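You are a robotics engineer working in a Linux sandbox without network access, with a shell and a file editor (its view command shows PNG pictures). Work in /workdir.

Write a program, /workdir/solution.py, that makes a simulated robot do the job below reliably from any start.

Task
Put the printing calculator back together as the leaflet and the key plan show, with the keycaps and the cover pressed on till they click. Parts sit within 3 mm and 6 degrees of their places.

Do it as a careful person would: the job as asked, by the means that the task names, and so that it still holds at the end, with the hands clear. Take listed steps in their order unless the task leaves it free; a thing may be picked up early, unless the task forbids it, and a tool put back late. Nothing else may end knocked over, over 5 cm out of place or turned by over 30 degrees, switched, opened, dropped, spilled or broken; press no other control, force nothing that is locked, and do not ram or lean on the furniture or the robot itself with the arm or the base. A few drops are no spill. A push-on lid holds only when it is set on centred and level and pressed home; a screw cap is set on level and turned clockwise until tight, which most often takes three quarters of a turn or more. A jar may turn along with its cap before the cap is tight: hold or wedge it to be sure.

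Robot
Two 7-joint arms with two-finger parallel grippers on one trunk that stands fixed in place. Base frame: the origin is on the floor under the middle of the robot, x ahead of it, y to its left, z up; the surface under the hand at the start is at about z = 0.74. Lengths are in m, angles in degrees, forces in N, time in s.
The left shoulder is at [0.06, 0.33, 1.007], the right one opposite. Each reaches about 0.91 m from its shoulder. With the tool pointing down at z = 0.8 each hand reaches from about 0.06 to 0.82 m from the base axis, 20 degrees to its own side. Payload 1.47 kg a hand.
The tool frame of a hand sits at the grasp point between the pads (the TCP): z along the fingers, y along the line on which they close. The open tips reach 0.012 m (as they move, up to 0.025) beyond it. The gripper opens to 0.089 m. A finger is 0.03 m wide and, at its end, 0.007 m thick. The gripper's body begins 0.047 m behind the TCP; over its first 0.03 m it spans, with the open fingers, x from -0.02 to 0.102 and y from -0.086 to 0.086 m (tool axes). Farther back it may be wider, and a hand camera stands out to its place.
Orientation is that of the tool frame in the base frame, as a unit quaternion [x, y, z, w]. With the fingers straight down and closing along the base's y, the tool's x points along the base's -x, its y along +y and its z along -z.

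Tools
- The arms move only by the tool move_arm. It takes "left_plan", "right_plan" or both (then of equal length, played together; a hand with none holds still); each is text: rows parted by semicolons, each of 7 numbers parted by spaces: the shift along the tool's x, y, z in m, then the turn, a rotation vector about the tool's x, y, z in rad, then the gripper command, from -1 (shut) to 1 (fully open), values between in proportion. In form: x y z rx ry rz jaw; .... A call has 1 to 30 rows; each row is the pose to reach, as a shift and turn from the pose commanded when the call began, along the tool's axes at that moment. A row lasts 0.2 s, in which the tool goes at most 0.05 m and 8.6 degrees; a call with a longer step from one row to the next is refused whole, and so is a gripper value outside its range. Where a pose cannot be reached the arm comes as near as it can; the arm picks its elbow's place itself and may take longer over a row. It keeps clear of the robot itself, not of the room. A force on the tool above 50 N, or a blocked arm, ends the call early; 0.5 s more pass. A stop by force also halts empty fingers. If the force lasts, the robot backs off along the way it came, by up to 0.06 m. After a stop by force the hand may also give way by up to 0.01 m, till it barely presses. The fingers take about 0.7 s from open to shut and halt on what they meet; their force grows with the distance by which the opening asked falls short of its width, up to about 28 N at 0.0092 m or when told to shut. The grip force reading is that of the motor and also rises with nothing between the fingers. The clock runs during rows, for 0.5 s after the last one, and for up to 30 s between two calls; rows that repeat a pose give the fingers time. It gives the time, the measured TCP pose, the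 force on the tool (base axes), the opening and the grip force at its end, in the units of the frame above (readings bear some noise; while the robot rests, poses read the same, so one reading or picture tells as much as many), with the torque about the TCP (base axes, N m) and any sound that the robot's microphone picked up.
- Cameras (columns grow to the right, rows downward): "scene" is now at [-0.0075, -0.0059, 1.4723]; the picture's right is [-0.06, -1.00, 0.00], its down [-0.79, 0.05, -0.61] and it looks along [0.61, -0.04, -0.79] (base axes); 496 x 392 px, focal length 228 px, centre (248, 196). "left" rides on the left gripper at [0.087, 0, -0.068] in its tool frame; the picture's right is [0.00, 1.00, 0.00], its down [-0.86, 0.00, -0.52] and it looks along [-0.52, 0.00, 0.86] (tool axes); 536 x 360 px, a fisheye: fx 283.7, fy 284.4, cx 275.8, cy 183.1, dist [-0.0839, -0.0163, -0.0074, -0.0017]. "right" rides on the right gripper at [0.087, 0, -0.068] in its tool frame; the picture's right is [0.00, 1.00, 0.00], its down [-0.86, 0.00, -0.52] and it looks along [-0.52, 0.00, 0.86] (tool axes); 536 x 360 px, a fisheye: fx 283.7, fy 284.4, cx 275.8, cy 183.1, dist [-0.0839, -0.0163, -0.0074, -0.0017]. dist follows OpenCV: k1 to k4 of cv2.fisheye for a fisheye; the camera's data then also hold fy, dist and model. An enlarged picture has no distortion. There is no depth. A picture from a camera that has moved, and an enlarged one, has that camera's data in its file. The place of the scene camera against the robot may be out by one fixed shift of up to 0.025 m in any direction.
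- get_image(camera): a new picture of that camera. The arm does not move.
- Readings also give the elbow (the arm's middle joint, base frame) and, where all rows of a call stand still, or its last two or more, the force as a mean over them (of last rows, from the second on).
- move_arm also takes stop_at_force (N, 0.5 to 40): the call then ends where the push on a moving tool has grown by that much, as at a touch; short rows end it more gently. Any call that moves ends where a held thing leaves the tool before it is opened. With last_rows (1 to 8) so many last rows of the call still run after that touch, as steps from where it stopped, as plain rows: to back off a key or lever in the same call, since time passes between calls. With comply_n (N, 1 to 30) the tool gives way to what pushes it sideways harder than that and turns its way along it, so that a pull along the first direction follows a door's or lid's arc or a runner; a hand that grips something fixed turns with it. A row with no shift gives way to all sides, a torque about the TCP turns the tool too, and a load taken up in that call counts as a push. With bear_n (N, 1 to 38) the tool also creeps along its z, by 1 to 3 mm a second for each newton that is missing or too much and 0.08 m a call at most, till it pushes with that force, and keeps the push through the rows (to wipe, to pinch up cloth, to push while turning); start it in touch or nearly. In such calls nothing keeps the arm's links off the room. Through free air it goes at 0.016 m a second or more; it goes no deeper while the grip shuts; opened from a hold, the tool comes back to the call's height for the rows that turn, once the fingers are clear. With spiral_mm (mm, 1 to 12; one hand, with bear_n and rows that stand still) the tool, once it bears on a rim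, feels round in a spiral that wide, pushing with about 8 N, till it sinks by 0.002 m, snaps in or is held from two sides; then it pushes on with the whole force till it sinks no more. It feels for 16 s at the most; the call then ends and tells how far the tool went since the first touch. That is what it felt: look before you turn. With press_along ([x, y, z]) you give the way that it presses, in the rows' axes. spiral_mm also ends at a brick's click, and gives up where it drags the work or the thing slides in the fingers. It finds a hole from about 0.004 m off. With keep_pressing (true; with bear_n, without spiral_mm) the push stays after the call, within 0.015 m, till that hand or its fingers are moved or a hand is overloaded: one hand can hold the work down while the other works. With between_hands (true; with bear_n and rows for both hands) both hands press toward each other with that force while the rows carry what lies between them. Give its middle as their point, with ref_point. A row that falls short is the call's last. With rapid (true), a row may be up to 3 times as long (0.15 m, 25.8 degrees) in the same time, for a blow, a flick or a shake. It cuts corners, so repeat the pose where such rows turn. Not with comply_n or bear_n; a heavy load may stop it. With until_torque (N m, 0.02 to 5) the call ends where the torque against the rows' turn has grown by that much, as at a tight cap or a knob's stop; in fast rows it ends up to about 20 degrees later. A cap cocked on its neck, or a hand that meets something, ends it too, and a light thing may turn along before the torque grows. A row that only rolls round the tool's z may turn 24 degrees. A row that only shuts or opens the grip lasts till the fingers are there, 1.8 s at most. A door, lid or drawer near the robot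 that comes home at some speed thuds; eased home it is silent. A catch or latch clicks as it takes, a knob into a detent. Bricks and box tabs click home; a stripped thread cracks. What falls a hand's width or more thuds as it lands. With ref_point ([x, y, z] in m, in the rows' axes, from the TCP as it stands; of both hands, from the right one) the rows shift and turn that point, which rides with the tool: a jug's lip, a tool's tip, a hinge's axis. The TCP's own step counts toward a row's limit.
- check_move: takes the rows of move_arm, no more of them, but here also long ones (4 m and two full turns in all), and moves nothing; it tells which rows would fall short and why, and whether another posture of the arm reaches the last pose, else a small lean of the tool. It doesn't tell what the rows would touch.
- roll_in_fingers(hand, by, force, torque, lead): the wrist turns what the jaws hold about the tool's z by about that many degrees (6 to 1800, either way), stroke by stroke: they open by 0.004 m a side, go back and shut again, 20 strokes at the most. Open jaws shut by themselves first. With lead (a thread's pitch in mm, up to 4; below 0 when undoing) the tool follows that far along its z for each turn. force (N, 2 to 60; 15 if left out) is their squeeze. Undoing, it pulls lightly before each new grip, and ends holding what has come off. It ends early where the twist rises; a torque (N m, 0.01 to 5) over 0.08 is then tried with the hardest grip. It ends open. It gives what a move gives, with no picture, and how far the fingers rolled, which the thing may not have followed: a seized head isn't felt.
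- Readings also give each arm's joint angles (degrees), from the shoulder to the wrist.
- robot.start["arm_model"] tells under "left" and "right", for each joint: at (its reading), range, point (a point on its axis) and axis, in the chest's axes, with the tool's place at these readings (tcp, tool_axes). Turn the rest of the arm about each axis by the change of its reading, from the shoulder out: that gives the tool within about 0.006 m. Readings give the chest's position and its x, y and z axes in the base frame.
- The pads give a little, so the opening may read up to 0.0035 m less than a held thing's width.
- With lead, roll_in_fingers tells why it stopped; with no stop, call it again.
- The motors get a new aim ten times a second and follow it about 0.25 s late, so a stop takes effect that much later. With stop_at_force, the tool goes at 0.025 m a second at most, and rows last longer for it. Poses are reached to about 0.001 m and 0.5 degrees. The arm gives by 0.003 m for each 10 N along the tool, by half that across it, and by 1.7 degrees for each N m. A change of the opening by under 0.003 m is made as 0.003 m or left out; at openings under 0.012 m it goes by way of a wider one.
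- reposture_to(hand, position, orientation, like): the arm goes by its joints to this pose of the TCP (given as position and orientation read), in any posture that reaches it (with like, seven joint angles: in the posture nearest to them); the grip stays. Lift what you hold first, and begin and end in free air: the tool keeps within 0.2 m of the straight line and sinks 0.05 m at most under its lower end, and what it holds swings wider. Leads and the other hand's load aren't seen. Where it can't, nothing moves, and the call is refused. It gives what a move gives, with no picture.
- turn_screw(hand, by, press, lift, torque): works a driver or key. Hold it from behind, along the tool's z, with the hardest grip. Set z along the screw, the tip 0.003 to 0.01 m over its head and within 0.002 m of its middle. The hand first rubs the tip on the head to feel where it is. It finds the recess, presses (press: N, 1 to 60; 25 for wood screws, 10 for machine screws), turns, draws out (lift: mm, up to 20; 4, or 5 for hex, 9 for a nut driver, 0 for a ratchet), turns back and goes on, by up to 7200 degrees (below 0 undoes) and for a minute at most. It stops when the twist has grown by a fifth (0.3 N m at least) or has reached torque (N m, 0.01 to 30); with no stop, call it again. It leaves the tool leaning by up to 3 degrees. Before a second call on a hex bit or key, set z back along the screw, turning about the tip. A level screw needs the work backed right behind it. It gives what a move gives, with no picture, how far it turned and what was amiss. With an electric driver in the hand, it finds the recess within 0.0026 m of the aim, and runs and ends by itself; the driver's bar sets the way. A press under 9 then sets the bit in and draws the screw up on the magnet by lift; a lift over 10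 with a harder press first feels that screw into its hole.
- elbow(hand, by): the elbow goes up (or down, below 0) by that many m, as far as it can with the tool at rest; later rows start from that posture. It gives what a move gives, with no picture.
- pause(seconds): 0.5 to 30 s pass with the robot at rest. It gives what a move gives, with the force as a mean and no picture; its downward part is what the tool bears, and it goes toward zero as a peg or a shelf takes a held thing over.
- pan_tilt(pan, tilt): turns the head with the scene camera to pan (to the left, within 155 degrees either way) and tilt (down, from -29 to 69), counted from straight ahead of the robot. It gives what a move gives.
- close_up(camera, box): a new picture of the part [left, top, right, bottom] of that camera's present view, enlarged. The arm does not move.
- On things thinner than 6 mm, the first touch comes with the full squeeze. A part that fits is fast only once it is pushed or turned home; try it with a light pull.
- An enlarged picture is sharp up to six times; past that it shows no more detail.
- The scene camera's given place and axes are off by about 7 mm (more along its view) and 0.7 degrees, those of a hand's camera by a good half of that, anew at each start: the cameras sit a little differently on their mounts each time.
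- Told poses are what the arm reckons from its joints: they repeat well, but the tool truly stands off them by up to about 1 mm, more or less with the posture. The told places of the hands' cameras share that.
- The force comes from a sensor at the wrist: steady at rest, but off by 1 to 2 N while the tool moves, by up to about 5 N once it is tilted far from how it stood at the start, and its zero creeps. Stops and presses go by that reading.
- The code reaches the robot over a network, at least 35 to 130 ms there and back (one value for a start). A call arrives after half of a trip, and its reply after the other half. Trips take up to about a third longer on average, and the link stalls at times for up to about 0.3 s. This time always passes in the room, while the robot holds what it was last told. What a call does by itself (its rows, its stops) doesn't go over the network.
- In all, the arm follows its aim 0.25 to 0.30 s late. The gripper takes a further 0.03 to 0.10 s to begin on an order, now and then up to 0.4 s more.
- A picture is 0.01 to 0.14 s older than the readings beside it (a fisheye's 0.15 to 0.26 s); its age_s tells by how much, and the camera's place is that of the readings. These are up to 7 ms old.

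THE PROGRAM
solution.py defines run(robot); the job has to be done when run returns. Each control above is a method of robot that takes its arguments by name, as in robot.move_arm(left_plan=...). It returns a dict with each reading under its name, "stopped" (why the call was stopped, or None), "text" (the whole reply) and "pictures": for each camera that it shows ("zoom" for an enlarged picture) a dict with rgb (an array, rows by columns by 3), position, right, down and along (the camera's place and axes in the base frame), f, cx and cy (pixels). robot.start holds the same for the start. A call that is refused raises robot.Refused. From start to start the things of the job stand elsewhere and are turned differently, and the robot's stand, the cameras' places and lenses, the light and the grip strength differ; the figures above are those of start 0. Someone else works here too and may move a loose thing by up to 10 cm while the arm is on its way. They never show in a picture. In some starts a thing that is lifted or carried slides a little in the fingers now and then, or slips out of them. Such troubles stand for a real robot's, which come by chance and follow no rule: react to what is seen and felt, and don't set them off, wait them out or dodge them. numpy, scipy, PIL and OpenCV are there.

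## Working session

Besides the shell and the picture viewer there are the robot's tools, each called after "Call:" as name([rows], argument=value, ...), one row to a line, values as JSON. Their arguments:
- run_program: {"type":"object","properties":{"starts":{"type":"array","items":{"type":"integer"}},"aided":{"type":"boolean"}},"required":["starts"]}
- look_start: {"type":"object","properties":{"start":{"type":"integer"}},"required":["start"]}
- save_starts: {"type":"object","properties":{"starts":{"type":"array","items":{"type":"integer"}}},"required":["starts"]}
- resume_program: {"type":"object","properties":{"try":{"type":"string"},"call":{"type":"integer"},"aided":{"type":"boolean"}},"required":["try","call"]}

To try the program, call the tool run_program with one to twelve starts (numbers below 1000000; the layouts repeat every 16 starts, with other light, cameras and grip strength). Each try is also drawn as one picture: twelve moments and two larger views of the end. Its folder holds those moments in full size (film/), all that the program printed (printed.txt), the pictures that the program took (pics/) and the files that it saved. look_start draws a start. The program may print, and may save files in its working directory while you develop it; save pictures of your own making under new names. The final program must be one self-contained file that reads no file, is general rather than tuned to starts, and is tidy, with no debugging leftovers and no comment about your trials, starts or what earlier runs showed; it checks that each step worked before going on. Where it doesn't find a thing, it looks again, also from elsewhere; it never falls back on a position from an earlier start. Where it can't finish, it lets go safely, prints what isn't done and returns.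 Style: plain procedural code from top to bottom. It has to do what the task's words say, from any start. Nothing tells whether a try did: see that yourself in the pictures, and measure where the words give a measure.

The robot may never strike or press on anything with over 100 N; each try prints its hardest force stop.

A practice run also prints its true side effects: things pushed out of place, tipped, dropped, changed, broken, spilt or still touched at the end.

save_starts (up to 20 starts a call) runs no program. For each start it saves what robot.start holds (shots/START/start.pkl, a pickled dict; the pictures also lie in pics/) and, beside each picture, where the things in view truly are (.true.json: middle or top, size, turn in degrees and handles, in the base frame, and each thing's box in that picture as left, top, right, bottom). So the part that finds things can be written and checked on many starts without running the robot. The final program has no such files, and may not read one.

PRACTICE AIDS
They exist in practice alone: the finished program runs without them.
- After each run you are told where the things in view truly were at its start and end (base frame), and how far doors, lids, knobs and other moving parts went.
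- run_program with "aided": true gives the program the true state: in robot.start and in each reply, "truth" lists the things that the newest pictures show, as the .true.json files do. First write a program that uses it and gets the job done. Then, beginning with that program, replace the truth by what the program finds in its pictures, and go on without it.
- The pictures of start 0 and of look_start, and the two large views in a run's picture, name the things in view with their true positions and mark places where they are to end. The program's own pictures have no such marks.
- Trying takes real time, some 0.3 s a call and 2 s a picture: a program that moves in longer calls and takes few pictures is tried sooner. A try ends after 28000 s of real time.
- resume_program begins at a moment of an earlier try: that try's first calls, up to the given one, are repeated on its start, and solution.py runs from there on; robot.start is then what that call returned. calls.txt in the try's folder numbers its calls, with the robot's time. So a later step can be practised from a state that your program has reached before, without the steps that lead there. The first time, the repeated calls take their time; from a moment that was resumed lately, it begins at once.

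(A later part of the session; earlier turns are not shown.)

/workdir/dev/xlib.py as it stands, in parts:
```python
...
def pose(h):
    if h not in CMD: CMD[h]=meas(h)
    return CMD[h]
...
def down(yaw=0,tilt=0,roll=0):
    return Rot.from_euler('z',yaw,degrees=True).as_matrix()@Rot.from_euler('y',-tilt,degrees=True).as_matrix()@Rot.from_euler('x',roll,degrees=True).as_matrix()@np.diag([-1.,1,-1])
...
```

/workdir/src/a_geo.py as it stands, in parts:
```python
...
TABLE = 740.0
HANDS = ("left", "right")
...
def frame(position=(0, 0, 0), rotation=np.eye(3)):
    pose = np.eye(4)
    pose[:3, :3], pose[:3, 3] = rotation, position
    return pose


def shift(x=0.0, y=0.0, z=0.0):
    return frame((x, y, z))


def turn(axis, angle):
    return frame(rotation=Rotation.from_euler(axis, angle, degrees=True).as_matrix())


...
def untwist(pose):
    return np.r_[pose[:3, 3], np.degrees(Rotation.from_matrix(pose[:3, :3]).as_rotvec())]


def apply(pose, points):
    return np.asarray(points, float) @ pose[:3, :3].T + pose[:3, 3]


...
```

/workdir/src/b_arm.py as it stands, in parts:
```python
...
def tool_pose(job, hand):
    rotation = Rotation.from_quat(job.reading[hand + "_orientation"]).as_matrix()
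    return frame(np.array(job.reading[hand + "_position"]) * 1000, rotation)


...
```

View /workdir/tmp/a.png

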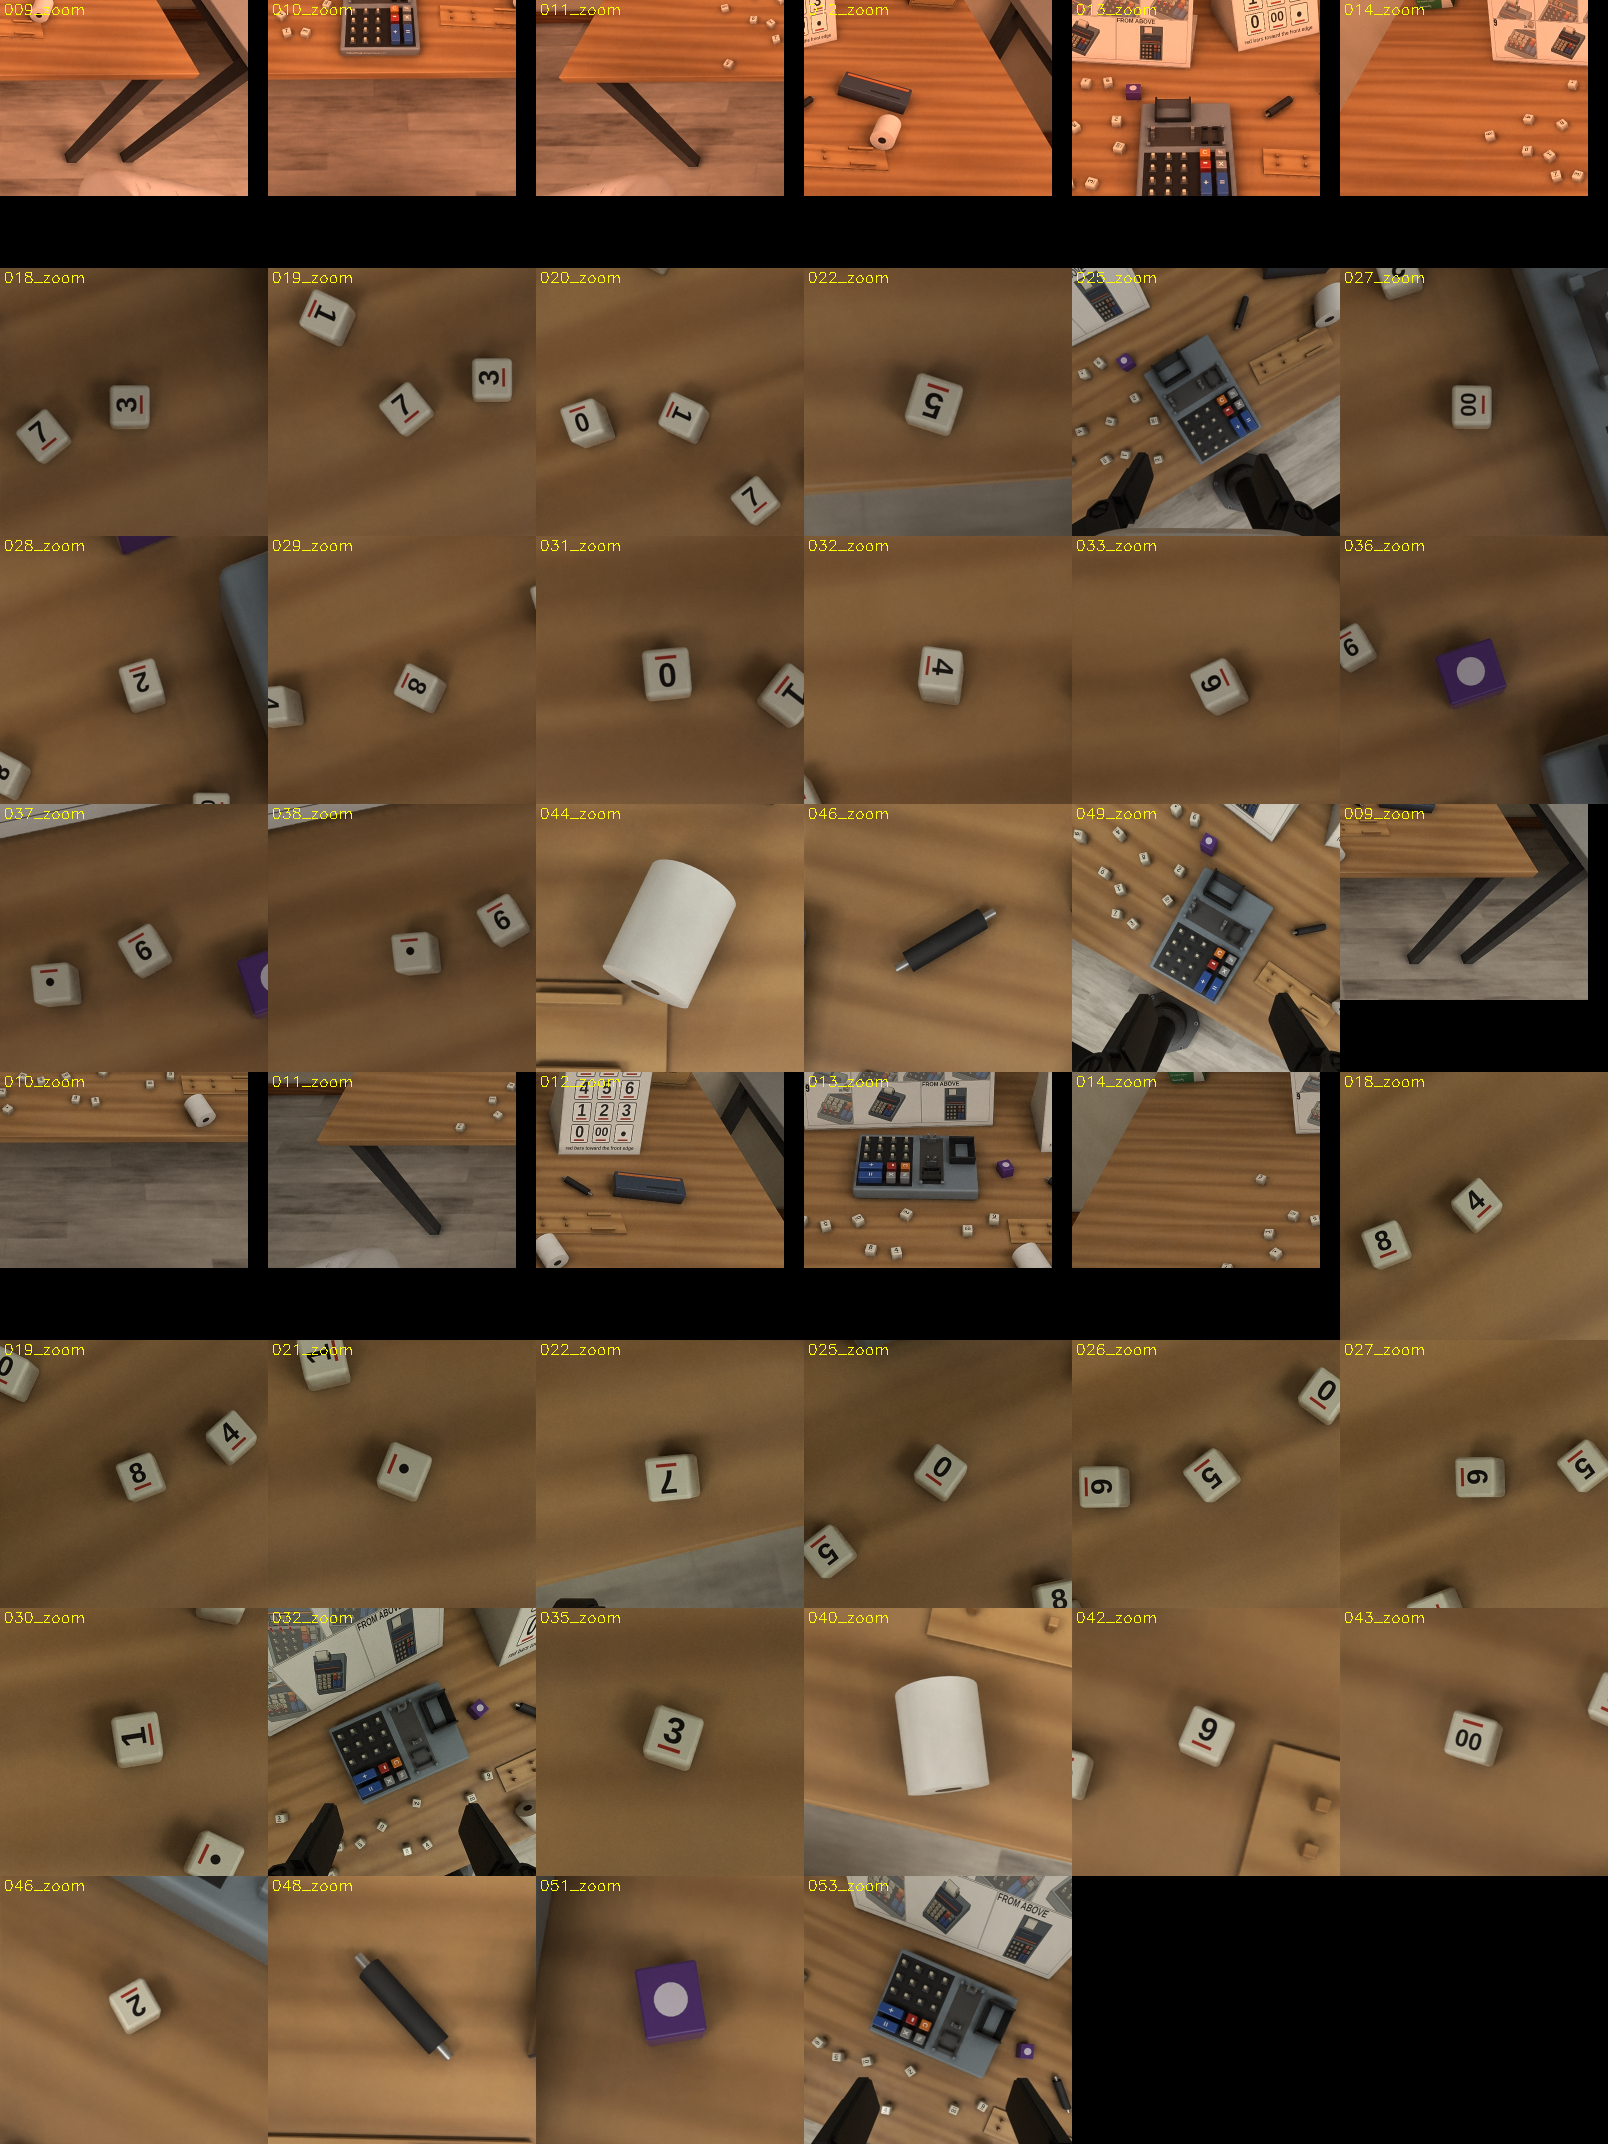

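Call:
run_program(starts=[0,3,4,5,8,10,12,13,14,15], aided=true)

```text
start 0: the program ran to its end; ended at 59 s after 43 calls; force stops 0; side effects: none; picture: runs/012_start0/film.png
truly, at the start (base frame, m): printing calculator middle [0.545, 0.0, 0.765], turned -90.0 degrees; platen roller middle [0.523, -0.156, 0.751], turned 69.0 degrees; ink cartridge middle [0.618, -0.264, 0.751], turned 113.0 degrees; tally roll middle [0.467, -0.415, 0.764], turned 0.0 degrees; number keycap middle [0.457, 0.298, 0.747], turned -180.0 degrees; number keycap middle [0.551, 0.42, 0.747], turned -39.0 degrees; number keycap middle [0.43, 0.252, 0.747], turned 34.0 degrees; number keycap middle [0.518, 0.298, 0.747], turned 9.0 degrees; number keycap middle [0.408, 0.169, 0.747], turned -5.0 degrees; number keycap middle [0.595, 0.123, 0.747], turned 92.0 degrees; number keycap middle [0.438, 0.211, 0.747], turned 115.0 degrees; number keycap middle [0.385, 0.076, 0.747], turned -138.0 degrees; number keycap middle [0.713, 0.088, 0.747], turned -178.0 degrees; number keycap middle [0.535, 0.245, 0.747], turned 59.0 degrees; number keycap middle [0.646, 0.147, 0.747], turned -52.0 degrees; number keycap middle [0.57, 0.197, 0.747], turned -78.0 degrees
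truly, at the end (base frame, m): printing calculator middle [0.545, 0.0, 0.765], turned -90.0 degrees; platen roller middle [0.523, -0.156, 0.751], turned 69.0 degrees; ink cartridge middle [0.618, -0.264, 0.751], turned 113.0 degrees; tally roll middle [0.467, -0.415, 0.764], turned 0.0 degrees; number keycap middle [0.457, 0.298, 0.747], turned -180.0 degrees; number keycap middle [0.551, 0.42, 0.747], turned -39.0 degrees; number keycap middle [0.43, 0.252, 0.747], turned 34.0 degrees; number keycap middle [0.518, 0.298, 0.747], turned 9.0 degrees; number keycap middle [0.408, 0.169, 0.747], turned -5.0 degrees; number keycap middle [0.595, 0.123, 0.747], turned 92.0 degrees; number keycap middle [0.438, 0.211, 0.747], turned 115.0 degrees; number keycap middle [0.385, 0.076, 0.747], turned -138.0 degrees; number keycap middle [0.713, 0.088, 0.747], turned -178.0 degrees; number keycap middle [0.535, 0.245, 0.747], turned 59.0 degrees; number keycap middle [0.646, 0.147, 0.747], turned -52.0 degrees; number keycap middle [0.57, 0.197, 0.747], turned -78.0 degrees

start 3: the program ran to its end; ended at 66 s after 45 calls; force stops 0; side effects: none; picture: runs/012_start3/film.png
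truly, at the start (base frame, m): printing calculator middle [0.647, 0.063, 0.765], turned -95.0 degrees; platen roller middle [0.5, -0.265, 0.748], turned -170.0 degrees; ink cartridge middle [0.76, 0.196, 0.751], turned -12.0 degrees; tally roll middle [0.498, -0.13, 0.764], turned -1.0 degrees; number keycap middle [0.55, 0.217, 0.747], turned 60.0 degrees; number keycap middle [0.808, 0.132, 0.747], turned 11.0 degrees; number keycap middle [0.526, 0.3, 0.747], turned 146.0 degrees; number keycap middle [0.658, 0.392, 0.747], turned -40.0 degrees; number keycap middle [0.503, 0.419, 0.747], turned -36.0 degrees; number keycap middle [0.653, 0.317, 0.747], turned 106.0 degrees; number keycap middle [0.583, 0.266, 0.747], turned -51.0 degrees; number keycap middle [0.663, 0.212, 0.747], turned 115.0 degrees; number keycap middle [0.519, -0.059, 0.747], turned -152.0 degrees; number keycap middle [0.488, 0.114, 0.747], turned 127.0 degrees; number keycap middle [0.739, 0.339, 0.747], turned -11.0 degrees; number keycap middle [0.592, 0.217, 0.747], turned -83.0 degrees
truly, at the end (base frame, m): printing calculator middle [0.647, 0.063, 0.765], turned -95.0 degrees; platen roller middle [0.5, -0.265, 0.748], turned -170.0 degrees; ink cartridge middle [0.76, 0.196, 0.751], turned -12.0 degrees; tally roll middle [0.498, -0.13, 0.764], turned -1.0 degrees; number keycap middle [0.55, 0.217, 0.747], turned 60.0 degrees; number keycap middle [0.808, 0.132, 0.747], turned 11.0 degrees; number keycap middle [0.526, 0.3, 0.747], turned 146.0 degrees; number keycap middle [0.658, 0.392, 0.747], turned -40.0 degrees; number keycap middle [0.503, 0.419, 0.747], turned -36.0 degrees; number keycap middle [0.653, 0.317, 0.747], turned 106.0 degrees; number keycap middle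 [0.583, 0.266, 0.747], turned -51.0 degrees; number keycap middle [0.663, 0.212, 0.747], turned 115.0 degrees; number keycap middle [0.519, -0.059, 0.747], turned -152.0 degrees; number keycap middle [0.488, 0.114, 0.747], turned 127.0 degrees; number keycap middle [0.739, 0.339, 0.747], turned -11.0 degrees; number keycap middle [0.592, 0.217, 0.747], turned -83.0 degrees

start 4: the program ran to its end; ended at 63 s after 44 calls; force stops 0; side effects: none; picture: runs/012_start4/film.png
truly, at the start (base frame, m): printing calculator middle [0.697, -0.073, 0.765], turned -89.0 degrees; platen roller middle [0.843, -0.266, 0.748], turned -59.0 degrees; ink cartridge middle [0.569, -0.207, 0.751], turned -154.0 degrees; tally roll middle [0.535, -0.294, 0.764], turned -19.0 degrees; number keycap middle [0.61, 0.164, 0.747], turned 162.0 degrees; number keycap middle [0.773, 0.072, 0.747], turned 70.0 degrees; number keycap middle [0.617, 0.108, 0.747], turned 87.0 degrees; number keycap middle [0.768, 0.295, 0.747], turned -78.0 degrees; number keycap middle [0.678, 0.351, 0.747], turned 67.0 degrees; number keycap middle [0.533, 0.047, 0.747], turned -6.0 degrees; number keycap middle [0.527, -0.007, 0.747], turned 19.0 degrees; number keycap middle [0.866, 0.111, 0.747], turned -114.0 degrees; number keycap middle [0.687, 0.082, 0.747], turned -103.0 degrees; number keycap middle [0.671, 0.146, 0.747], turned 57.0 degrees; number keycap middle [0.624, 0.22, 0.747], turned 170.0 degrees; number keycap middle [0.706, 0.302, 0.747], turned 132.0 degrees
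truly, at the end (base frame, m): printing calculator middle [0.697, -0.073, 0.765], turned -89.0 degrees; platen roller middle [0.843, -0.266, 0.748], turned -59.0 degrees; ink cartridge middle [0.569, -0.207, 0.751], turned -154.0 degrees; tally roll middle [0.535, -0.294, 0.764], turned -19.0 degrees; number keycap middle [0.61, 0.164, 0.747], turned 162.0 degrees; number keycap middle [0.773, 0.072, 0.747], turned 70.0 degrees; number keycap middle [0.617, 0.108, 0.747], turned 87.0 degrees; number keycap middle [0.768, 0.295, 0.747], turned -78.0 degrees; number keycap middle [0.678, 0.351, 0.747], turned 67.0 degrees; number keycap middle [0.533, 0.047, 0.747], turned -6.0 degrees; number keycap middle [0.527, -0.007, 0.747], turned 19.0 degrees; number keycap middle [0.866, 0.111, 0.747], turned -114.0 degrees; number keycap middle [0.687, 0.082, 0.747], turned -103.0 degrees; number keycap middle [0.671, 0.146, 0.747], turned 57.0 degrees; number keycap middle [0.624, 0.22, 0.747], turned 170.0 degrees; number keycap middle [0.706, 0.302, 0.747], turned 132.0 degrees

start 5: the program ran to its end; ended at 66 s after 45 calls; force stops 0; side effects: none; picture: runs/012_start5/film.png
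truly, at the start (base frame, m): printing calculator middle [0.585, -0.103, 0.765], turned -92.0 degrees; platen roller middle [0.398, -0.011, 0.748], turned 83.0 degrees; ink cartridge middle [0.504, -0.501, 0.751], turned -139.0 degrees; tally roll middle [0.591, -0.25, 0.764], turned -27.0 degrees; number keycap middle [0.537, 0.032, 0.747], turned 138.0 degrees; number keycap middle [0.53, 0.111, 0.747], turned 172.0 degrees; number keycap middle [0.486, 0.048, 0.747], turned 28.0 degrees; number keycap middle [0.398, 0.339, 0.747], turned -19.0 degrees; number keycap middle [0.659, 0.114, 0.747], turned -121.0 degrees; number keycap middle [0.416, 0.146, 0.747], turned -137.0 degrees; number keycap middle [0.533, 0.244, 0.747], turned 177.0 degrees; number keycap middle [0.456, 0.24, 0.747], turned -42.0 degrees; number keycap middle [0.412, -0.096, 0.747], turned -127.0 degrees; number keycap middle [0.672, 0.281, 0.747], turned 141.0 degrees; number keycap middle [0.672, 0.185, 0.747], turned -132.0 degrees; number keycap middle [0.374, 0.082, 0.747], turned 160.0 degrees
truly, at the end (base frame, m): printing calculator middle [0.585, -0.103, 0.765], turned -92.0 degrees; platen roller middle [0.398, -0.011, 0.748], turned 83.0 degrees; ink cartridge middle [0.504, -0.501, 0.751], turned -139.0 degrees; tally roll middle [0.591, -0.25, 0.764], turned -27.0 degrees; number keycap middle [0.537, 0.032, 0.747], turned 138.0 degrees; number keycap middle [0.53, 0.111, 0.747], turned 172.0 degrees; number keycap middle [0.486, 0.048, 0.747], turned 28.0 degrees; number keycap middle [0.398, 0.339, 0.747], turned -19.0 degrees; number keycap middle [0.659, 0.114, 0.747], turned -121.0 degrees; number keycap middle [0.416, 0.146, 0.747], turned -137.0 degrees;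 number keycap middle [0.533, 0.244, 0.747], turned 177.0 degrees; number keycap middle [0.456, 0.24, 0.747], turned -42.0 degrees; number keycap middle [0.412, -0.096, 0.747], turned -127.0 degrees; number keycap middle [0.672, 0.281, 0.747], turned 141.0 degrees; number keycap middle [0.672, 0.185, 0.747], turned -132.0 degrees; number keycap middle [0.374, 0.082, 0.747], turned 160.0 degrees

start 8: the program ran to its end; ended at 74 s after 47 calls; force stops 0; side effects: none; picture: runs/012_start8/film.png
truly, at the start (base frame, m): printing calculator middle [0.556, -0.075, 0.765], turned -92.0 degrees; platen roller middle [0.503, -0.423, 0.75], turned 105.0 degrees; ink cartridge middle [0.403, -0.341, 0.751], turned -148.0 degrees; tally roll middle [0.445, -0.234, 0.766], turned 163.0 degrees; number keycap middle [0.41, 0.298, 0.747], turned 148.0 degrees; number keycap middle [0.529, 0.081, 0.747], turned -136.0 degrees; number keycap middle [0.653, 0.071, 0.747], turned -164.0 degrees; number keycap middle [0.522, 0.281, 0.747], turned -146.0 degrees; number keycap middle [0.479, 0.22, 0.747], turned 127.0 degrees; number keycap middle [0.618, 0.25, 0.747], turned 68.0 degrees; number keycap middle [0.564, 0.161, 0.747], turned 44.0 degrees; number keycap middle [0.589, 0.389, 0.747], turned 41.0 degrees; number keycap middle [0.611, 0.138, 0.747], turned -82.0 degrees; number keycap middle [0.378, -0.042, 0.747], turned -148.0 degrees; number keycap middle [0.58, 0.282, 0.747], turned 82.0 degrees; number keycap middle [0.385, 0.025, 0.747], turned -43.0 degrees
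truly, at the end (base frame, m): printing calculator middle [0.556, -0.075, 0.765], turned -92.0 degrees; platen roller middle [0.503, -0.423, 0.75], turned 105.0 degrees; ink cartridge middle [0.403, -0.341, 0.751], turned -148.0 degrees; tally roll middle [0.445, -0.234, 0.766], turned 163.0 degrees; number keycap middle [0.41, 0.298, 0.747], turned 148.0 degrees; number keycap middle [0.529, 0.081, 0.747], turned -136.0 degrees; number keycap middle [0.653, 0.071, 0.747], turned -164.0 degrees; number keycap middle [0.522, 0.281, 0.747], turned -146.0 degrees; number keycap middle [0.479, 0.22, 0.747], turned 127.0 degrees; number keycap middle [0.618, 0.25, 0.747], turned 68.0 degrees; number keycap middle [0.564, 0.161, 0.747], turned 44.0 degrees; number keycap middle [0.589, 0.389, 0.747], turned 41.0 degrees; number keycap middle [0.611, 0.138, 0.747], turned -82.0 degrees; number keycap middle [0.378, -0.042, 0.747], turned -148.0 degrees; number keycap middle [0.58, 0.282, 0.747], turned 82.0 degrees; number keycap middle [0.385, 0.025, 0.747], turned -43.0 degrees

start 10: the program ran to its end; ended at 72 s after 47 calls; force stops 0; side effects: none; picture: runs/012_start10/film.png
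truly, at the start (base frame, m): printing calculator middle [0.53, -0.151, 0.765], turned 89.0 degrees; platen roller middle [0.343, -0.376, 0.748], turned -32.0 degrees; ink cartridge middle [0.522, -0.513, 0.751], turned 124.0 degrees; tally roll middle [0.447, -0.455, 0.767], turned -103.0 degrees; number keycap middle [0.507, 0.164, 0.747], turned -165.0 degrees; number keycap middle [0.495, 0.102, 0.747], turned -91.0 degrees; number keycap middle [0.651, 0.001, 0.747], turned -94.0 degrees; number keycap middle [0.532, 0.009, 0.747], turned 157.0 degrees; number keycap middle [0.423, -0.023, 0.747], turned -164.0 degrees; number keycap middle [0.547, 0.071, 0.747], turned -25.0 degrees; number keycap middle [0.68, 0.097, 0.747], turned 26.0 degrees; number keycap middle [0.346, -0.155, 0.747], turned -125.0 degrees; number keycap middle [0.414, 0.021, 0.747], turned 162.0 degrees; number keycap middle [0.46, 0.273, 0.747], turned -129.0 degrees; number keycap middle [0.442, 0.202, 0.747], turned -173.0 degrees; number keycap middle [0.652, 0.168, 0.747], turned 170.0 degrees
truly, at the end (base frame, m): printing calculator middle [0.53, -0.151, 0.765], turned 89.0 degrees; platen roller middle [0.343, -0.376, 0.748], turned -32.0 degrees; ink cartridge middle [0.522, -0.513, 0.751], turned 124.0 degrees; tally roll middle [0.447, -0.455, 0.767], turned -103.0 degrees; number keycap middle [0.507, 0.164, 0.747], turned -165.0 degrees; number keycap middle [0.495, 0.102, 0.747], turned -91.0 degrees; number keycap middle [0.651, 0.001, 0.747], turned -94.0 degrees; number keycap middle [0.532, 0.009, 0.747], turned 157.0 degrees; number keycap middle [0.423, -0.023, 0.747], turned -164.0 degrees; number keycap middle [0.547, 0.071, 0.747], turned -25.0 degrees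; number keycap middle [0.68, 0.097, 0.747], turned 26.0 degrees; number keycap middle [0.346, -0.155, 0.747], turned -125.0 degrees; number keycap middle [0.414, 0.021, 0.747], turned 162.0 degrees; number keycap middle [0.46, 0.273, 0.747], turned -129.0 degrees; number keycap middle [0.442, 0.202, 0.747], turned -173.0 degrees; number keycap middle [0.652, 0.168, 0.747], turned 170.0 degrees

start 12: the program ran to its end; ended at 66 s after 46 calls; force stops 0; side effects: none; picture: runs/012_start12/film.png
truly, at the start (base frame, m): printing calculator middle [0.593, -0.074, 0.765], turned -91.0 degrees; platen roller middle [0.772, -0.051, 0.748], turned -92.0 degrees; ink cartridge middle [0.675, -0.261, 0.751], turned -43.0 degrees; tally roll middle [0.755, -0.237, 0.764], turned 131.0 degrees; number keycap middle [0.712, 0.228, 0.747], turned -179.0 degrees; number keycap middle [0.656, 0.216, 0.747], turned -51.0 degrees; number keycap middle [0.688, 0.044, 0.747], turned 46.0 degrees; number keycap middle [0.599, 0.23, 0.747], turned -154.0 degrees; number keycap middle [0.612, 0.156, 0.747], turned 156.0 degrees; number keycap middle [0.532, 0.128, 0.747], turned 2.0 degrees; number keycap middle [0.508, 0.067, 0.747], turned 3.0 degrees; number keycap middle [0.423, 0.288, 0.747], turned 25.0 degrees; number keycap middle [0.439, 0.125, 0.747], turned 151.0 degrees; number keycap middle [0.724, 0.091, 0.747], turned -101.0 degrees; number keycap middle [0.448, 0.078, 0.747], turned -68.0 degrees; number keycap middle [0.593, 0.062, 0.747], turned -126.0 degrees
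truly, at the end (base frame, m): printing calculator middle [0.593, -0.074, 0.765], turned -91.0 degrees; platen roller middle [0.772, -0.051, 0.748], turned -92.0 degrees; ink cartridge middle [0.675, -0.261, 0.751], turned -43.0 degrees; tally roll middle [0.755, -0.237, 0.764], turned 131.0 degrees; number keycap middle [0.712, 0.228, 0.747], turned -179.0 degrees; number keycap middle [0.656, 0.216, 0.747], turned -51.0 degrees; number keycap middle [0.688, 0.044, 0.747], turned 46.0 degrees; number keycap middle [0.599, 0.23, 0.747], turned -154.0 degrees; number keycap middle [0.612, 0.156, 0.747], turned 156.0 degrees; number keycap middle [0.532, 0.128, 0.747], turned 2.0 degrees; number keycap middle [0.508, 0.067, 0.747], turned 3.0 degrees; number keycap middle [0.423, 0.288, 0.747], turned 25.0 degrees; number keycap middle [0.439, 0.125, 0.747], turned 151.0 degrees; number keycap middle [0.724, 0.091, 0.747], turned -101.0 degrees; number keycap middle [0.448, 0.078, 0.747], turned -68.0 degrees; number keycap middle [0.593, 0.062, 0.747], turned -126.0 degrees

start 13: the program ran to its end; ended at 60 s after 43 calls; force stops 0; side effects: none; picture: runs/012_start13/film.png
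truly, at the start (base frame, m): printing calculator middle [0.455, -0.059, 0.765], turned 70.0 degrees; platen roller middle [0.35, -0.253, 0.748], turned 10.0 degrees; ink cartridge middle [0.679, -0.246, 0.751], turned -86.0 degrees; tally roll middle [0.428, -0.529, 0.764], turned 160.0 degrees; number keycap middle [0.381, 0.198, 0.747], turned -160.0 degrees; number keycap middle [0.427, 0.15, 0.747], turned -47.0 degrees; number keycap middle [0.558, 0.087, 0.747], turned 179.0 degrees; number keycap middle [0.334, 0.228, 0.747], turned 0.0 degrees; number keycap middle [0.461, 0.198, 0.747], turned -120.0 degrees; number keycap middle [0.663, -0.027, 0.747], turned -14.0 degrees; number keycap middle [0.326, 0.147, 0.747], turned -90.0 degrees; number keycap middle [0.502, 0.185, 0.747], turned -136.0 degrees; number keycap middle [0.626, 0.233, 0.747], turned -141.0 degrees; number keycap middle [0.459, 0.111, 0.747], turned 106.0 degrees; number keycap middle [0.561, 0.155, 0.747], turned 79.0 degrees; number keycap middle [0.55, 0.222, 0.747], turned -67.0 degrees
truly, at the end (base frame, m): printing calculator middle [0.455, -0.059, 0.765], turned 70.0 degrees; platen roller middle [0.35, -0.253, 0.748], turned 10.0 degrees; ink cartridge middle [0.679, -0.246, 0.751], turned -86.0 degrees; tally roll middle [0.428, -0.529, 0.764], turned 160.0 degrees; number keycap middle [0.381, 0.198, 0.747], turned -160.0 degrees; number keycap middle [0.427, 0.15, 0.747], turned -47.0 degrees; number keycap middle [0.558, 0.087, 0.747], turned 179.0 degrees; number keycap middle [0.334, 0.228, 0.747], turned 0.0 degrees; number keycap middle [0.461, 0.198, 0.747], turned -120.0 degrees; number keycap middle [0.663, -0.027, 0.747], turned -14.0 degrees; number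 keycap middle [0.326, 0.147, 0.747], turned -90.0 degrees; number keycap middle [0.502, 0.185, 0.747], turned -136.0 degrees; number keycap middle [0.626, 0.233, 0.747], turned -141.0 degrees; number keycap middle [0.459, 0.111, 0.747], turned 106.0 degrees; number keycap middle [0.561, 0.155, 0.747], turned 79.0 degrees; number keycap middle [0.55, 0.222, 0.747], turned -67.0 degrees

start 14: the program ran to its end; ended at 65 s after 45 calls; force stops 0; side effects: none; picture: runs/012_start14/film.png
truly, at the start (base frame, m): printing calculator middle [0.581, -0.058, 0.765], turned -94.0 degrees; platen roller middle [0.58, -0.289, 0.752], turned -154.0 degrees; ink cartridge middle [0.435, -0.205, 0.751], turned 2.0 degrees; tally roll middle [0.712, -0.214, 0.764], turned 13.0 degrees; number keycap middle [0.461, 0.312, 0.747], turned -147.0 degrees; number keycap middle [0.682, 0.343, 0.747], turned -103.0 degrees; number keycap middle [0.478, 0.086, 0.747], turned 37.0 degrees; number keycap middle [0.701, 0.218, 0.747], turned -169.0 degrees; number keycap middle [0.596, 0.067, 0.747], turned 24.0 degrees; number keycap middle [0.464, 0.161, 0.747], turned 168.0 degrees; number keycap middle [0.642, 0.197, 0.747], turned 12.0 degrees; number keycap middle [0.565, 0.281, 0.747], turned -33.0 degrees; number keycap middle [0.612, 0.246, 0.747], turned -145.0 degrees; number keycap middle [0.597, 0.131, 0.747], turned 175.0 degrees; number keycap middle [0.518, 0.262, 0.747], turned 75.0 degrees; number keycap middle [0.522, 0.131, 0.747], turned -160.0 degrees
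truly, at the end (base frame, m): printing calculator middle [0.581, -0.058, 0.765], turned -94.0 degrees; platen roller middle [0.58, -0.289, 0.752], turned -154.0 degrees; ink cartridge middle [0.435, -0.205, 0.751], turned 2.0 degrees; tally roll middle [0.712, -0.214, 0.764], turned 13.0 degrees; number keycap middle [0.461, 0.312, 0.747], turned -147.0 degrees; number keycap middle [0.682, 0.343, 0.747], turned -103.0 degrees; number keycap middle [0.478, 0.086, 0.747], turned 37.0 degrees; number keycap middle [0.701, 0.218, 0.747], turned -169.0 degrees; number keycap middle [0.596, 0.067, 0.747], turned 24.0 degrees; number keycap middle [0.464, 0.161, 0.747], turned 168.0 degrees; number keycap middle [0.642, 0.197, 0.747], turned 12.0 degrees; number keycap middle [0.565, 0.281, 0.747], turned -33.0 degrees; number keycap middle [0.612, 0.246, 0.747], turned -145.0 degrees; number keycap middle [0.597, 0.131, 0.747], turned 175.0 degrees; number keycap middle [0.518, 0.262, 0.747], turned 75.0 degrees; number keycap middle [0.522, 0.131, 0.747], turned -160.0 degrees

start 15: the program ran to its end; ended at 66 s after 44 calls; force stops 0; side effects: none; picture: runs/012_start15/film.png
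truly, at the start (base frame, m): printing calculator middle [0.54, 0.064, 0.765], turned -176.0 degrees; platen roller middle [0.72, -0.096, 0.748], turned -156.0 degrees; ink cartridge middle [0.43, -0.149, 0.751], turned -91.0 degrees; tally roll middle [0.457, -0.247, 0.764], turned 102.0 degrees; number keycap middle [0.695, 0.003, 0.747], turned -65.0 degrees; number keycap middle [0.413, 0.185, 0.747], turned 150.0 degrees; number keycap middle [0.733, 0.232, 0.747], turned -129.0 degrees; number keycap middle [0.658, 0.354, 0.747], turned 160.0 degrees; number keycap middle [0.74, 0.302, 0.747], turned 170.0 degrees; number keycap middle [0.498, 0.333, 0.747], turned 156.0 degrees; number keycap middle [0.678, 0.206, 0.747], turned 128.0 degrees; number keycap middle [0.457, 0.271, 0.747], turned 106.0 degrees; number keycap middle [0.408, 0.0, 0.747], turned -107.0 degrees; number keycap middle [0.5, 0.261, 0.747], turned -89.0 degrees; number keycap middle [0.747, 0.138, 0.747], turned 134.0 degrees; number keycap middle [0.645, 0.277, 0.747], turned 26.0 degrees
truly, at the end (base frame, m): printing calculator middle [0.54, 0.064, 0.765], turned -176.0 degrees; platen roller middle [0.72, -0.096, 0.748], turned -156.0 degrees; ink cartridge middle [0.43, -0.149, 0.751], turned -91.0 degrees; tally roll middle [0.457, -0.247, 0.764], turned 102.0 degrees; number keycap middle [0.695, 0.003, 0.747], turned -65.0 degrees; number keycap middle [0.413, 0.185, 0.747], turned 150.0 degrees; number keycap middle [0.733, 0.232, 0.747], turned -129.0 degrees; number keycap middle [0.74, 0.302, 0.747], turned 170.0 degrees; number keycap middle [0.498, 0.333, 0.747], turned 156.0 degrees; number keycap middle [0.678, 0.206, 0.747], turned 128.0 degrees; number keycap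 middle [0.457, 0.271, 0.747], turned 106.0 degrees; number keycap middle [0.408, 0.0, 0.747], turned -107.0 degrees; number keycap middle [0.5, 0.261, 0.747], turned -89.0 degrees; number keycap middle [0.747, 0.138, 0.747], turned 134.0 degrees; number keycap middle [0.645, 0.277, 0.747], turned 26.0 degrees; printer cover middle [0.721, -0.293, 0.754], turned -99.0 degrees
```

```bash
cd /workdir; for d in runs/012_*; do echo $d $(tail -1 $d/out.txt) $(sed -n 3p $d/out.txt); done; df -h . | tail -1
```

```text
runs/012_start0 real 49.99525785446167 16 ['printing calculator', 'platen roller', 'ink cartridge', 'tally roll']
runs/012_start10 real 62.27457880973816 16 ['printing calculator', 'platen roller', 'ink cartridge', 'tally roll']
runs/012_start12 real 55.63475155830383 16 ['printing calculator', 'platen roller', 'ink cartridge', 'tally roll']
runs/012_start13 real 52.849212408065796 16 ['printing calculator', 'platen roller', 'ink cartridge', 'tally roll']
runs/012_start14 real 53.412378549575806 16 ['printing calculator', 'platen roller', 'ink cartridge', 'tally roll']
runs/012_start15 real 54.443666219711304 16 ['printing calculator', 'platen roller', 'ink cartridge', 'tally roll']
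runs/012_start3 real 56.75414776802063 16 ['printing calculator', 'platen roller', 'ink cartridge', 'tally roll']
runs/012_start4 real 53.772801637649536 16 ['printing calculator', 'platen roller', 'ink cartridge', 'tally roll']
runs/012_start5 real 56.348785638809204 16 ['printing calculator', 'platen roller', 'ink cartridge', 'tally roll']
runs/012_start8 real 61.97340989112854 16 ['printing calculator', 'platen roller', 'ink cartridge', 'tally roll']
/dev/vda        252G  2.1G   80G   3% /
```

```bash
cd /workdir
cat > src/c_cam.py <<'E'
# ---------------------------------------------------------------- pictures

WOOD = np.array([150.0, 103.0, 58.0])


def camera_pose(picture):
    axes = Rotation.from_matrix(np.c_[picture["right"], picture["down"], picture["along"]]).as_matrix()
    return frame(np.array(picture["position"]) * 1000, axes)


def view_of(picture, mount):
    told = camera_pose(picture)
    return SimpleNamespace(told=told, pose=told @ mount, f=picture["f"], centre=np.array([picture["cx"], picture["cy"]]),
                           image=cv2.GaussianBlur(picture["rgb"].astype(np.float32), (0, 0), 0.8))


def lens_pixels(lens, points):
    """Where points, given in the camera's frame, lie in its whole picture."""
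    x, y, z = points.T
    aside = np.hypot(x, y) + 1e-9
    angle = np.arctan2(aside, z)
    bent = angle * np.polyval(np.r_[lens["dist"][::-1], 1], angle ** 2) if "dist" in lens else np.tan(angle)
    return np.c_[x, y] * (lens["f"] * bent / aside)[:, None] + (lens["cx"], lens["cy"])


def close_up(job, camera, points):
    """An enlarged picture that holds the points."""
    lens = job.lens[camera]
    told = tool_pose(job, camera) @ job.seat[camera] if camera in HANDS else camera_pose(lens)
    spots = lens_pixels(lens, apply(inv(told @ job.mount[camera]), points))
    size = np.array(lens["rgb"].shape[1::-1])
    low, high = np.clip(spots.min(0), 0, size), np.clip(spots.max(0), 0, size)
    half = np.clip(high - low, size[0] / 6, size) / 2
    middle = np.clip((low + high) / 2, half, size - half)
    reply = job.robot.close_up(camera=camera, box=[int(v) for v in np.r_[middle - half, middle + half]])
    return view_of(reply["pictures"]["zoom"], job.mount[camera])


def pixels(view, points, pose=np.eye(4)):
    seen = apply(inv(view.pose) @ pose, points)
    return seen[..., :2] / np.maximum(seen[..., 2:], 1) * view.f + view.centre


def sample(image, spots):
    spots = (spots - 0.5).astype(np.float32)
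    return cv2.remap(image, spots[..., 0], spots[..., 1], cv2.INTER_LINEAR, borderMode=cv2.BORDER_REPLICATE)


def top_view(views, low, high, height, grain):
    """The views, all taken from one point, redrawn as one that looks straight down.

    It covers the rectangle from low to high at the given height, with grain mm to a pixel.
    """
    eye = views[0].pose[:3, 3]
    x, y = np.meshgrid(np.arange(low[0], high[0], grain) + grain / 2, np.arange(high[1], low[1], -grain) - grain / 2)
    ground = np.stack([x, y, np.full_like(x, height)], -1)
    image, best = np.zeros(x.shape + (3,), np.float32), np.zeros(x.shape)
    for view in views:
        spots = pixels(view, ground)
        inside = np.minimum(spots, view.image.shape[1::-1] - spots).min(-1)
        blur = 0.4 * grain * view.f / norm(eye - ground[len(x) // 2, len(x[0]) // 2])
        better = inside > best
        image[better] = sample(cv2.GaussianBlur(view.image, (0, 0), blur), spots)[better]
        best[better] = inside[better]
    return SimpleNamespace(pose=shift(*eye) @ turn("x", 180), f=(eye[2] - height) / grain, image=image, seen=best > 0,
                           centre=np.array([eye[0] - low[0], high[1] - eye[1]]) / grain, ground=ground)


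E
cat > tmp/base.py <<'E'
import pickle,glob,os,sys,time
os.chdir('/workdir')
for f in sorted(glob.glob('src/[a-w]_*.py')): exec(compile(open(f).read(),f,'exec'))
np.set_printoptions(precision=2,suppress=True,linewidth=180)
def six(T): return np.round(untwist(T),2)
SETS=sorted(glob.glob('runs/01[12]_start*'),key=lambda s:int(s.split('start')[1]))
def load(d): return pickle.load(open(d+'/log.pkl','rb'))
def montage(ims,cols,name='tmp/a.png'):
    H=max(i.shape[0] for i in ims); W=max(i.shape[1] for i in ims); m=np.zeros((H*-(-len(ims)//cols),W*cols,3),np.uint8)
    for k,im in enumerate(ims):
        if im.ndim==2: im=np.dstack([im]*3)
        r,c=divmod(k,cols); m[r*H:r*H+im.shape[0],c*W:c*W+im.shape[1]]=np.clip(im,0,255)
    cv2.imwrite(name,m[...,::-1])
E
cat > tmp/s1.py <<'E'
exec(open('/workdir/tmp/base.py').read())
ims=[]
for d in SETS:
    L=load(d); views=[view_of(p,np.eye(4)) for t,p in L if t=='tile']
    top=top_view(views,(240,-660),(1080,600),TABLE,2.5)
    wood=np.median(top.image[150:380,110:200].reshape(-1,3),0); print(d,wood,[v.f.round() if hasattr(v.f,'round') else round(v.f) for v in views],[np.median(view_of(x[2],np.eye(4)).image.reshape(-1,3),0) for t,x in L if t=='hand' and 'key' in x[0]['name']][0])
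    ims.append(np.rot90(top.image*WOOD/wood))
montage(ims,3)
E
python tmp/s1.py
```

```text
runs/012_start0 [137.4   95.    54.54] [711, 814, 730, 927, 1067, 958] [120.94  90.97  57.74]
runs/011_start2 [185.55  96.78  48.17] [710, 816, 734, 927, 1041, 951] [91.92 65.43 40.18]
runs/012_start3 [171.16 124.32  71.69] [711, 811, 732, 927, 938, 938] [133.34  96.04  58.18]
runs/012_start4 [131.06  97.41  61.35] [706, 814, 728, 922, 1063, 959] [132.83  97.78  63.1 ]
runs/012_start5 [139.26 103.04  65.76] [709, 811, 732, 932, 1064, 955] [113.22  82.81  51.85]
runs/011_start6 [127.79  90.05  54.39] [710, 815, 732, 926, 1062, 956] [113.72  85.04  50.94]
runs/012_start8 [138.64  97.68  60.85] [708, 814, 736, 924, 1051, 956] [121.78  84.34  50.73]
runs/012_start10 [128.23  93.69  58.23] [710, 815, 735, 928, 1059, 956] [138.5  101.49  66.03]
runs/012_start12 [159.82 118.14  76.23] [712, 814, 733, 923, 1065, 958] [166.49 120.13  77.85]
runs/012_start13 [149.2  108.68  71.94] [709, 816, 733, 920, 1026, 962] [161.98 124.2   85.24]
runs/012_start14 [152.74 115.83  74.6 ] [709, 816, 732, 921, 1067, 960] [105.45  74.5   48.51]
runs/012_start15 [122.56  87.14  54.05] [709, 811, 734, 930, 965, 956] [102.08  78.99  53.44]
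```

View /workdir/tmp/a.png

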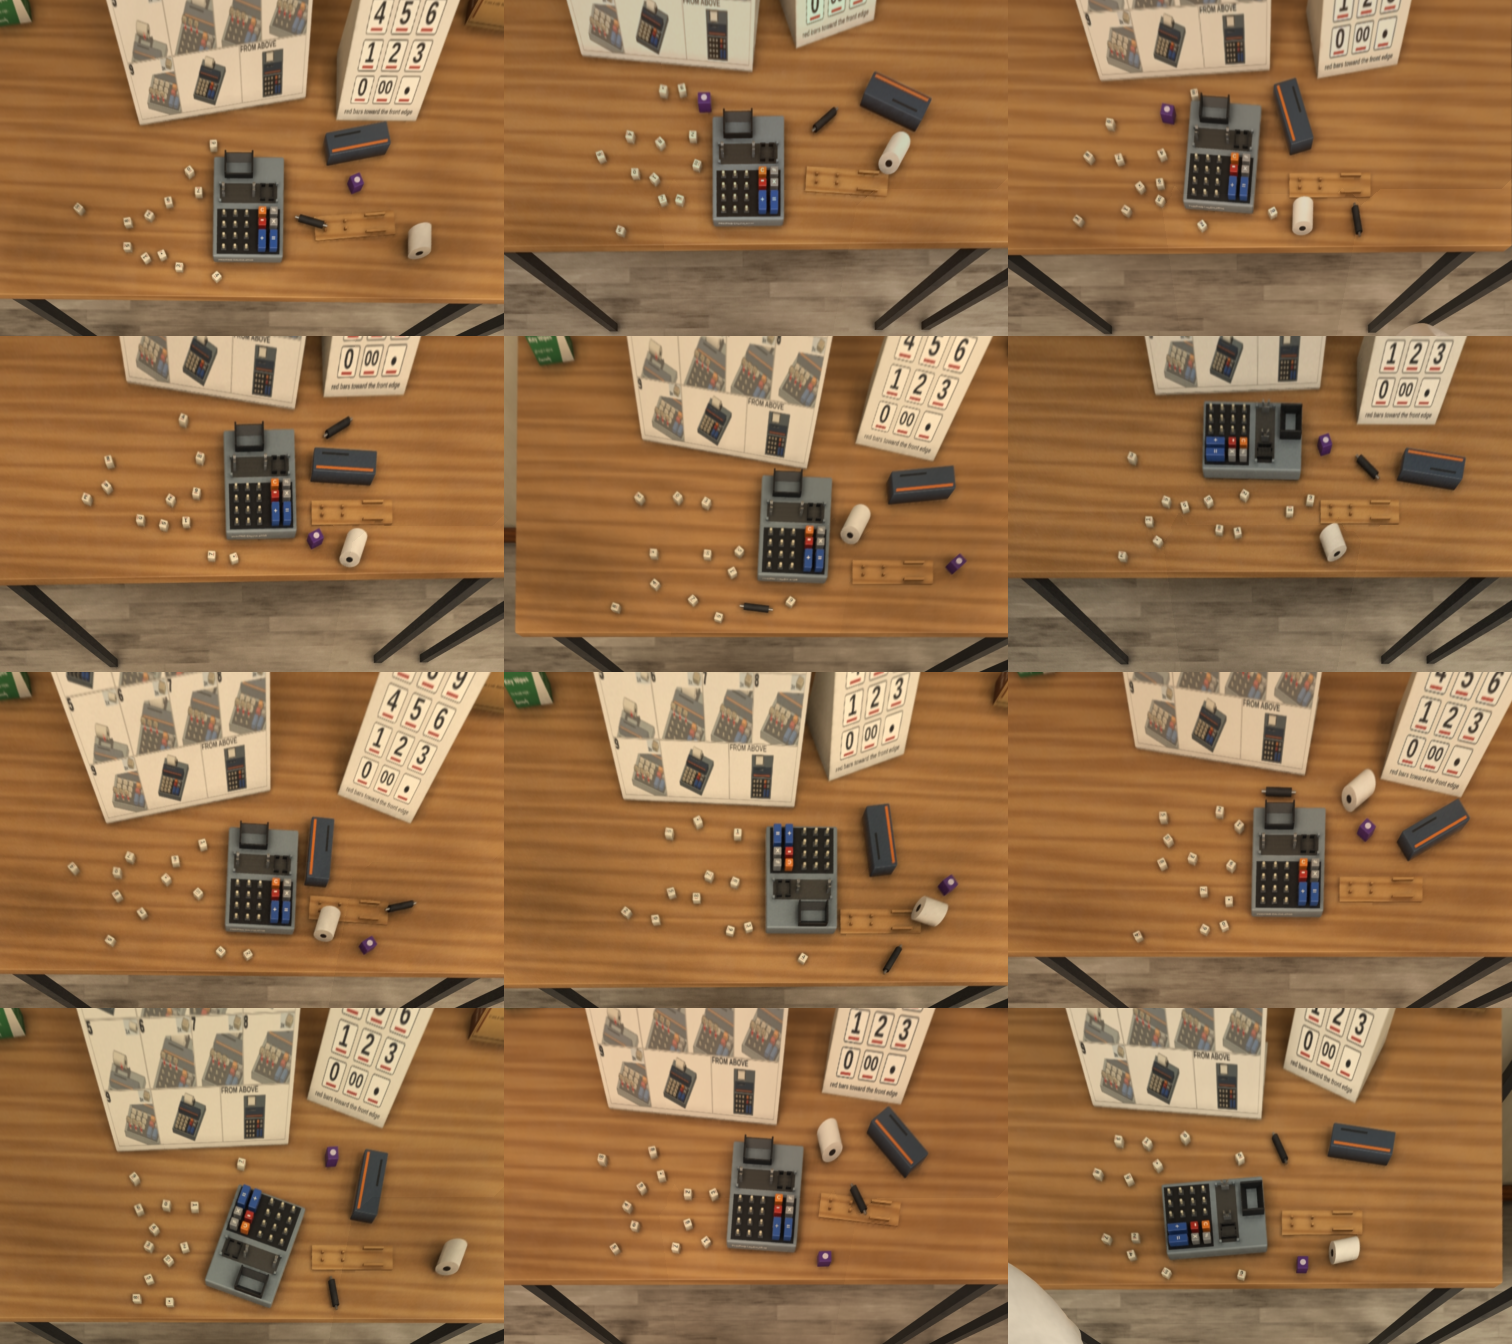

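```bash
cd /workdir && cat > tmp/s2.py <<'E'
exec(open('/workdir/tmp/base.py').read())
PALETTE = {"wood": (145, 100, 56), "white": (205, 185, 145), "grey": (112, 118, 105), "slate": (65, 68, 64),
           "black": (38, 35, 29), "purple": (85, 42, 85), "red": (190, 75, 32), "blue": (42, 70, 118)}
def shades(rgb):
    r, g, b = np.moveaxis(np.log(np.asarray(rgb, np.float32) + 8), -1, 0)
    return np.stack([g / 0.3, (b - r) / 0.17, (g - (r + b) / 2) / 0.15], -1)
def colours(image):
    some = image[::3, ::3].reshape(-1, 3); some = some[some[:, 0] > 25]
    warmth = shades(some)[:, 1]
    wood = np.median(some[warmth < np.percentile(warmth, 15) + 0.7], axis=0)
    tones = shades(image * (WOOD / wood))
    likeness = np.stack([(1 + ((tones - shades(rgb)) ** 2).sum(-1) / 4) ** -3 for rgb in PALETTE.values()], -1)
    return likeness / likeness.sum(-1, keepdims=True), image*(WOOD/wood)
pal=np.array([(150,100,50),(255,255,255),(0,200,0),(0,160,200),(0,0,0),(200,0,200),(255,0,0),(0,0,255)],float)
ims=[];ims2=[]
for d in SETS:
    L=load(d); views=[view_of(p,np.eye(4)) for t,p in L if t=='tile']
    top=top_view(views,(240,-660),(1080,600),TABLE,2.5)
    ims.append(np.rot90(colours(top.image)[0]@pal))
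    hs=[x for t,x in L if t=='hand']
    sel=[x for x in hs if 'key' not in x[0]['name']][:5]+[x for x in hs if 'key' in x[0]['name']][:3]
    for x in sel:
        im=cv2.resize(view_of(x[2],np.eye(4)).image,(190,190),interpolation=cv2.INTER_AREA); ims2.append(colours(im)[0]@pal)
montage(ims[:9],3); montage(ims2[:64],8,'tmp/b.png')
E
python tmp/s2.py
```

```text
(no output)
```

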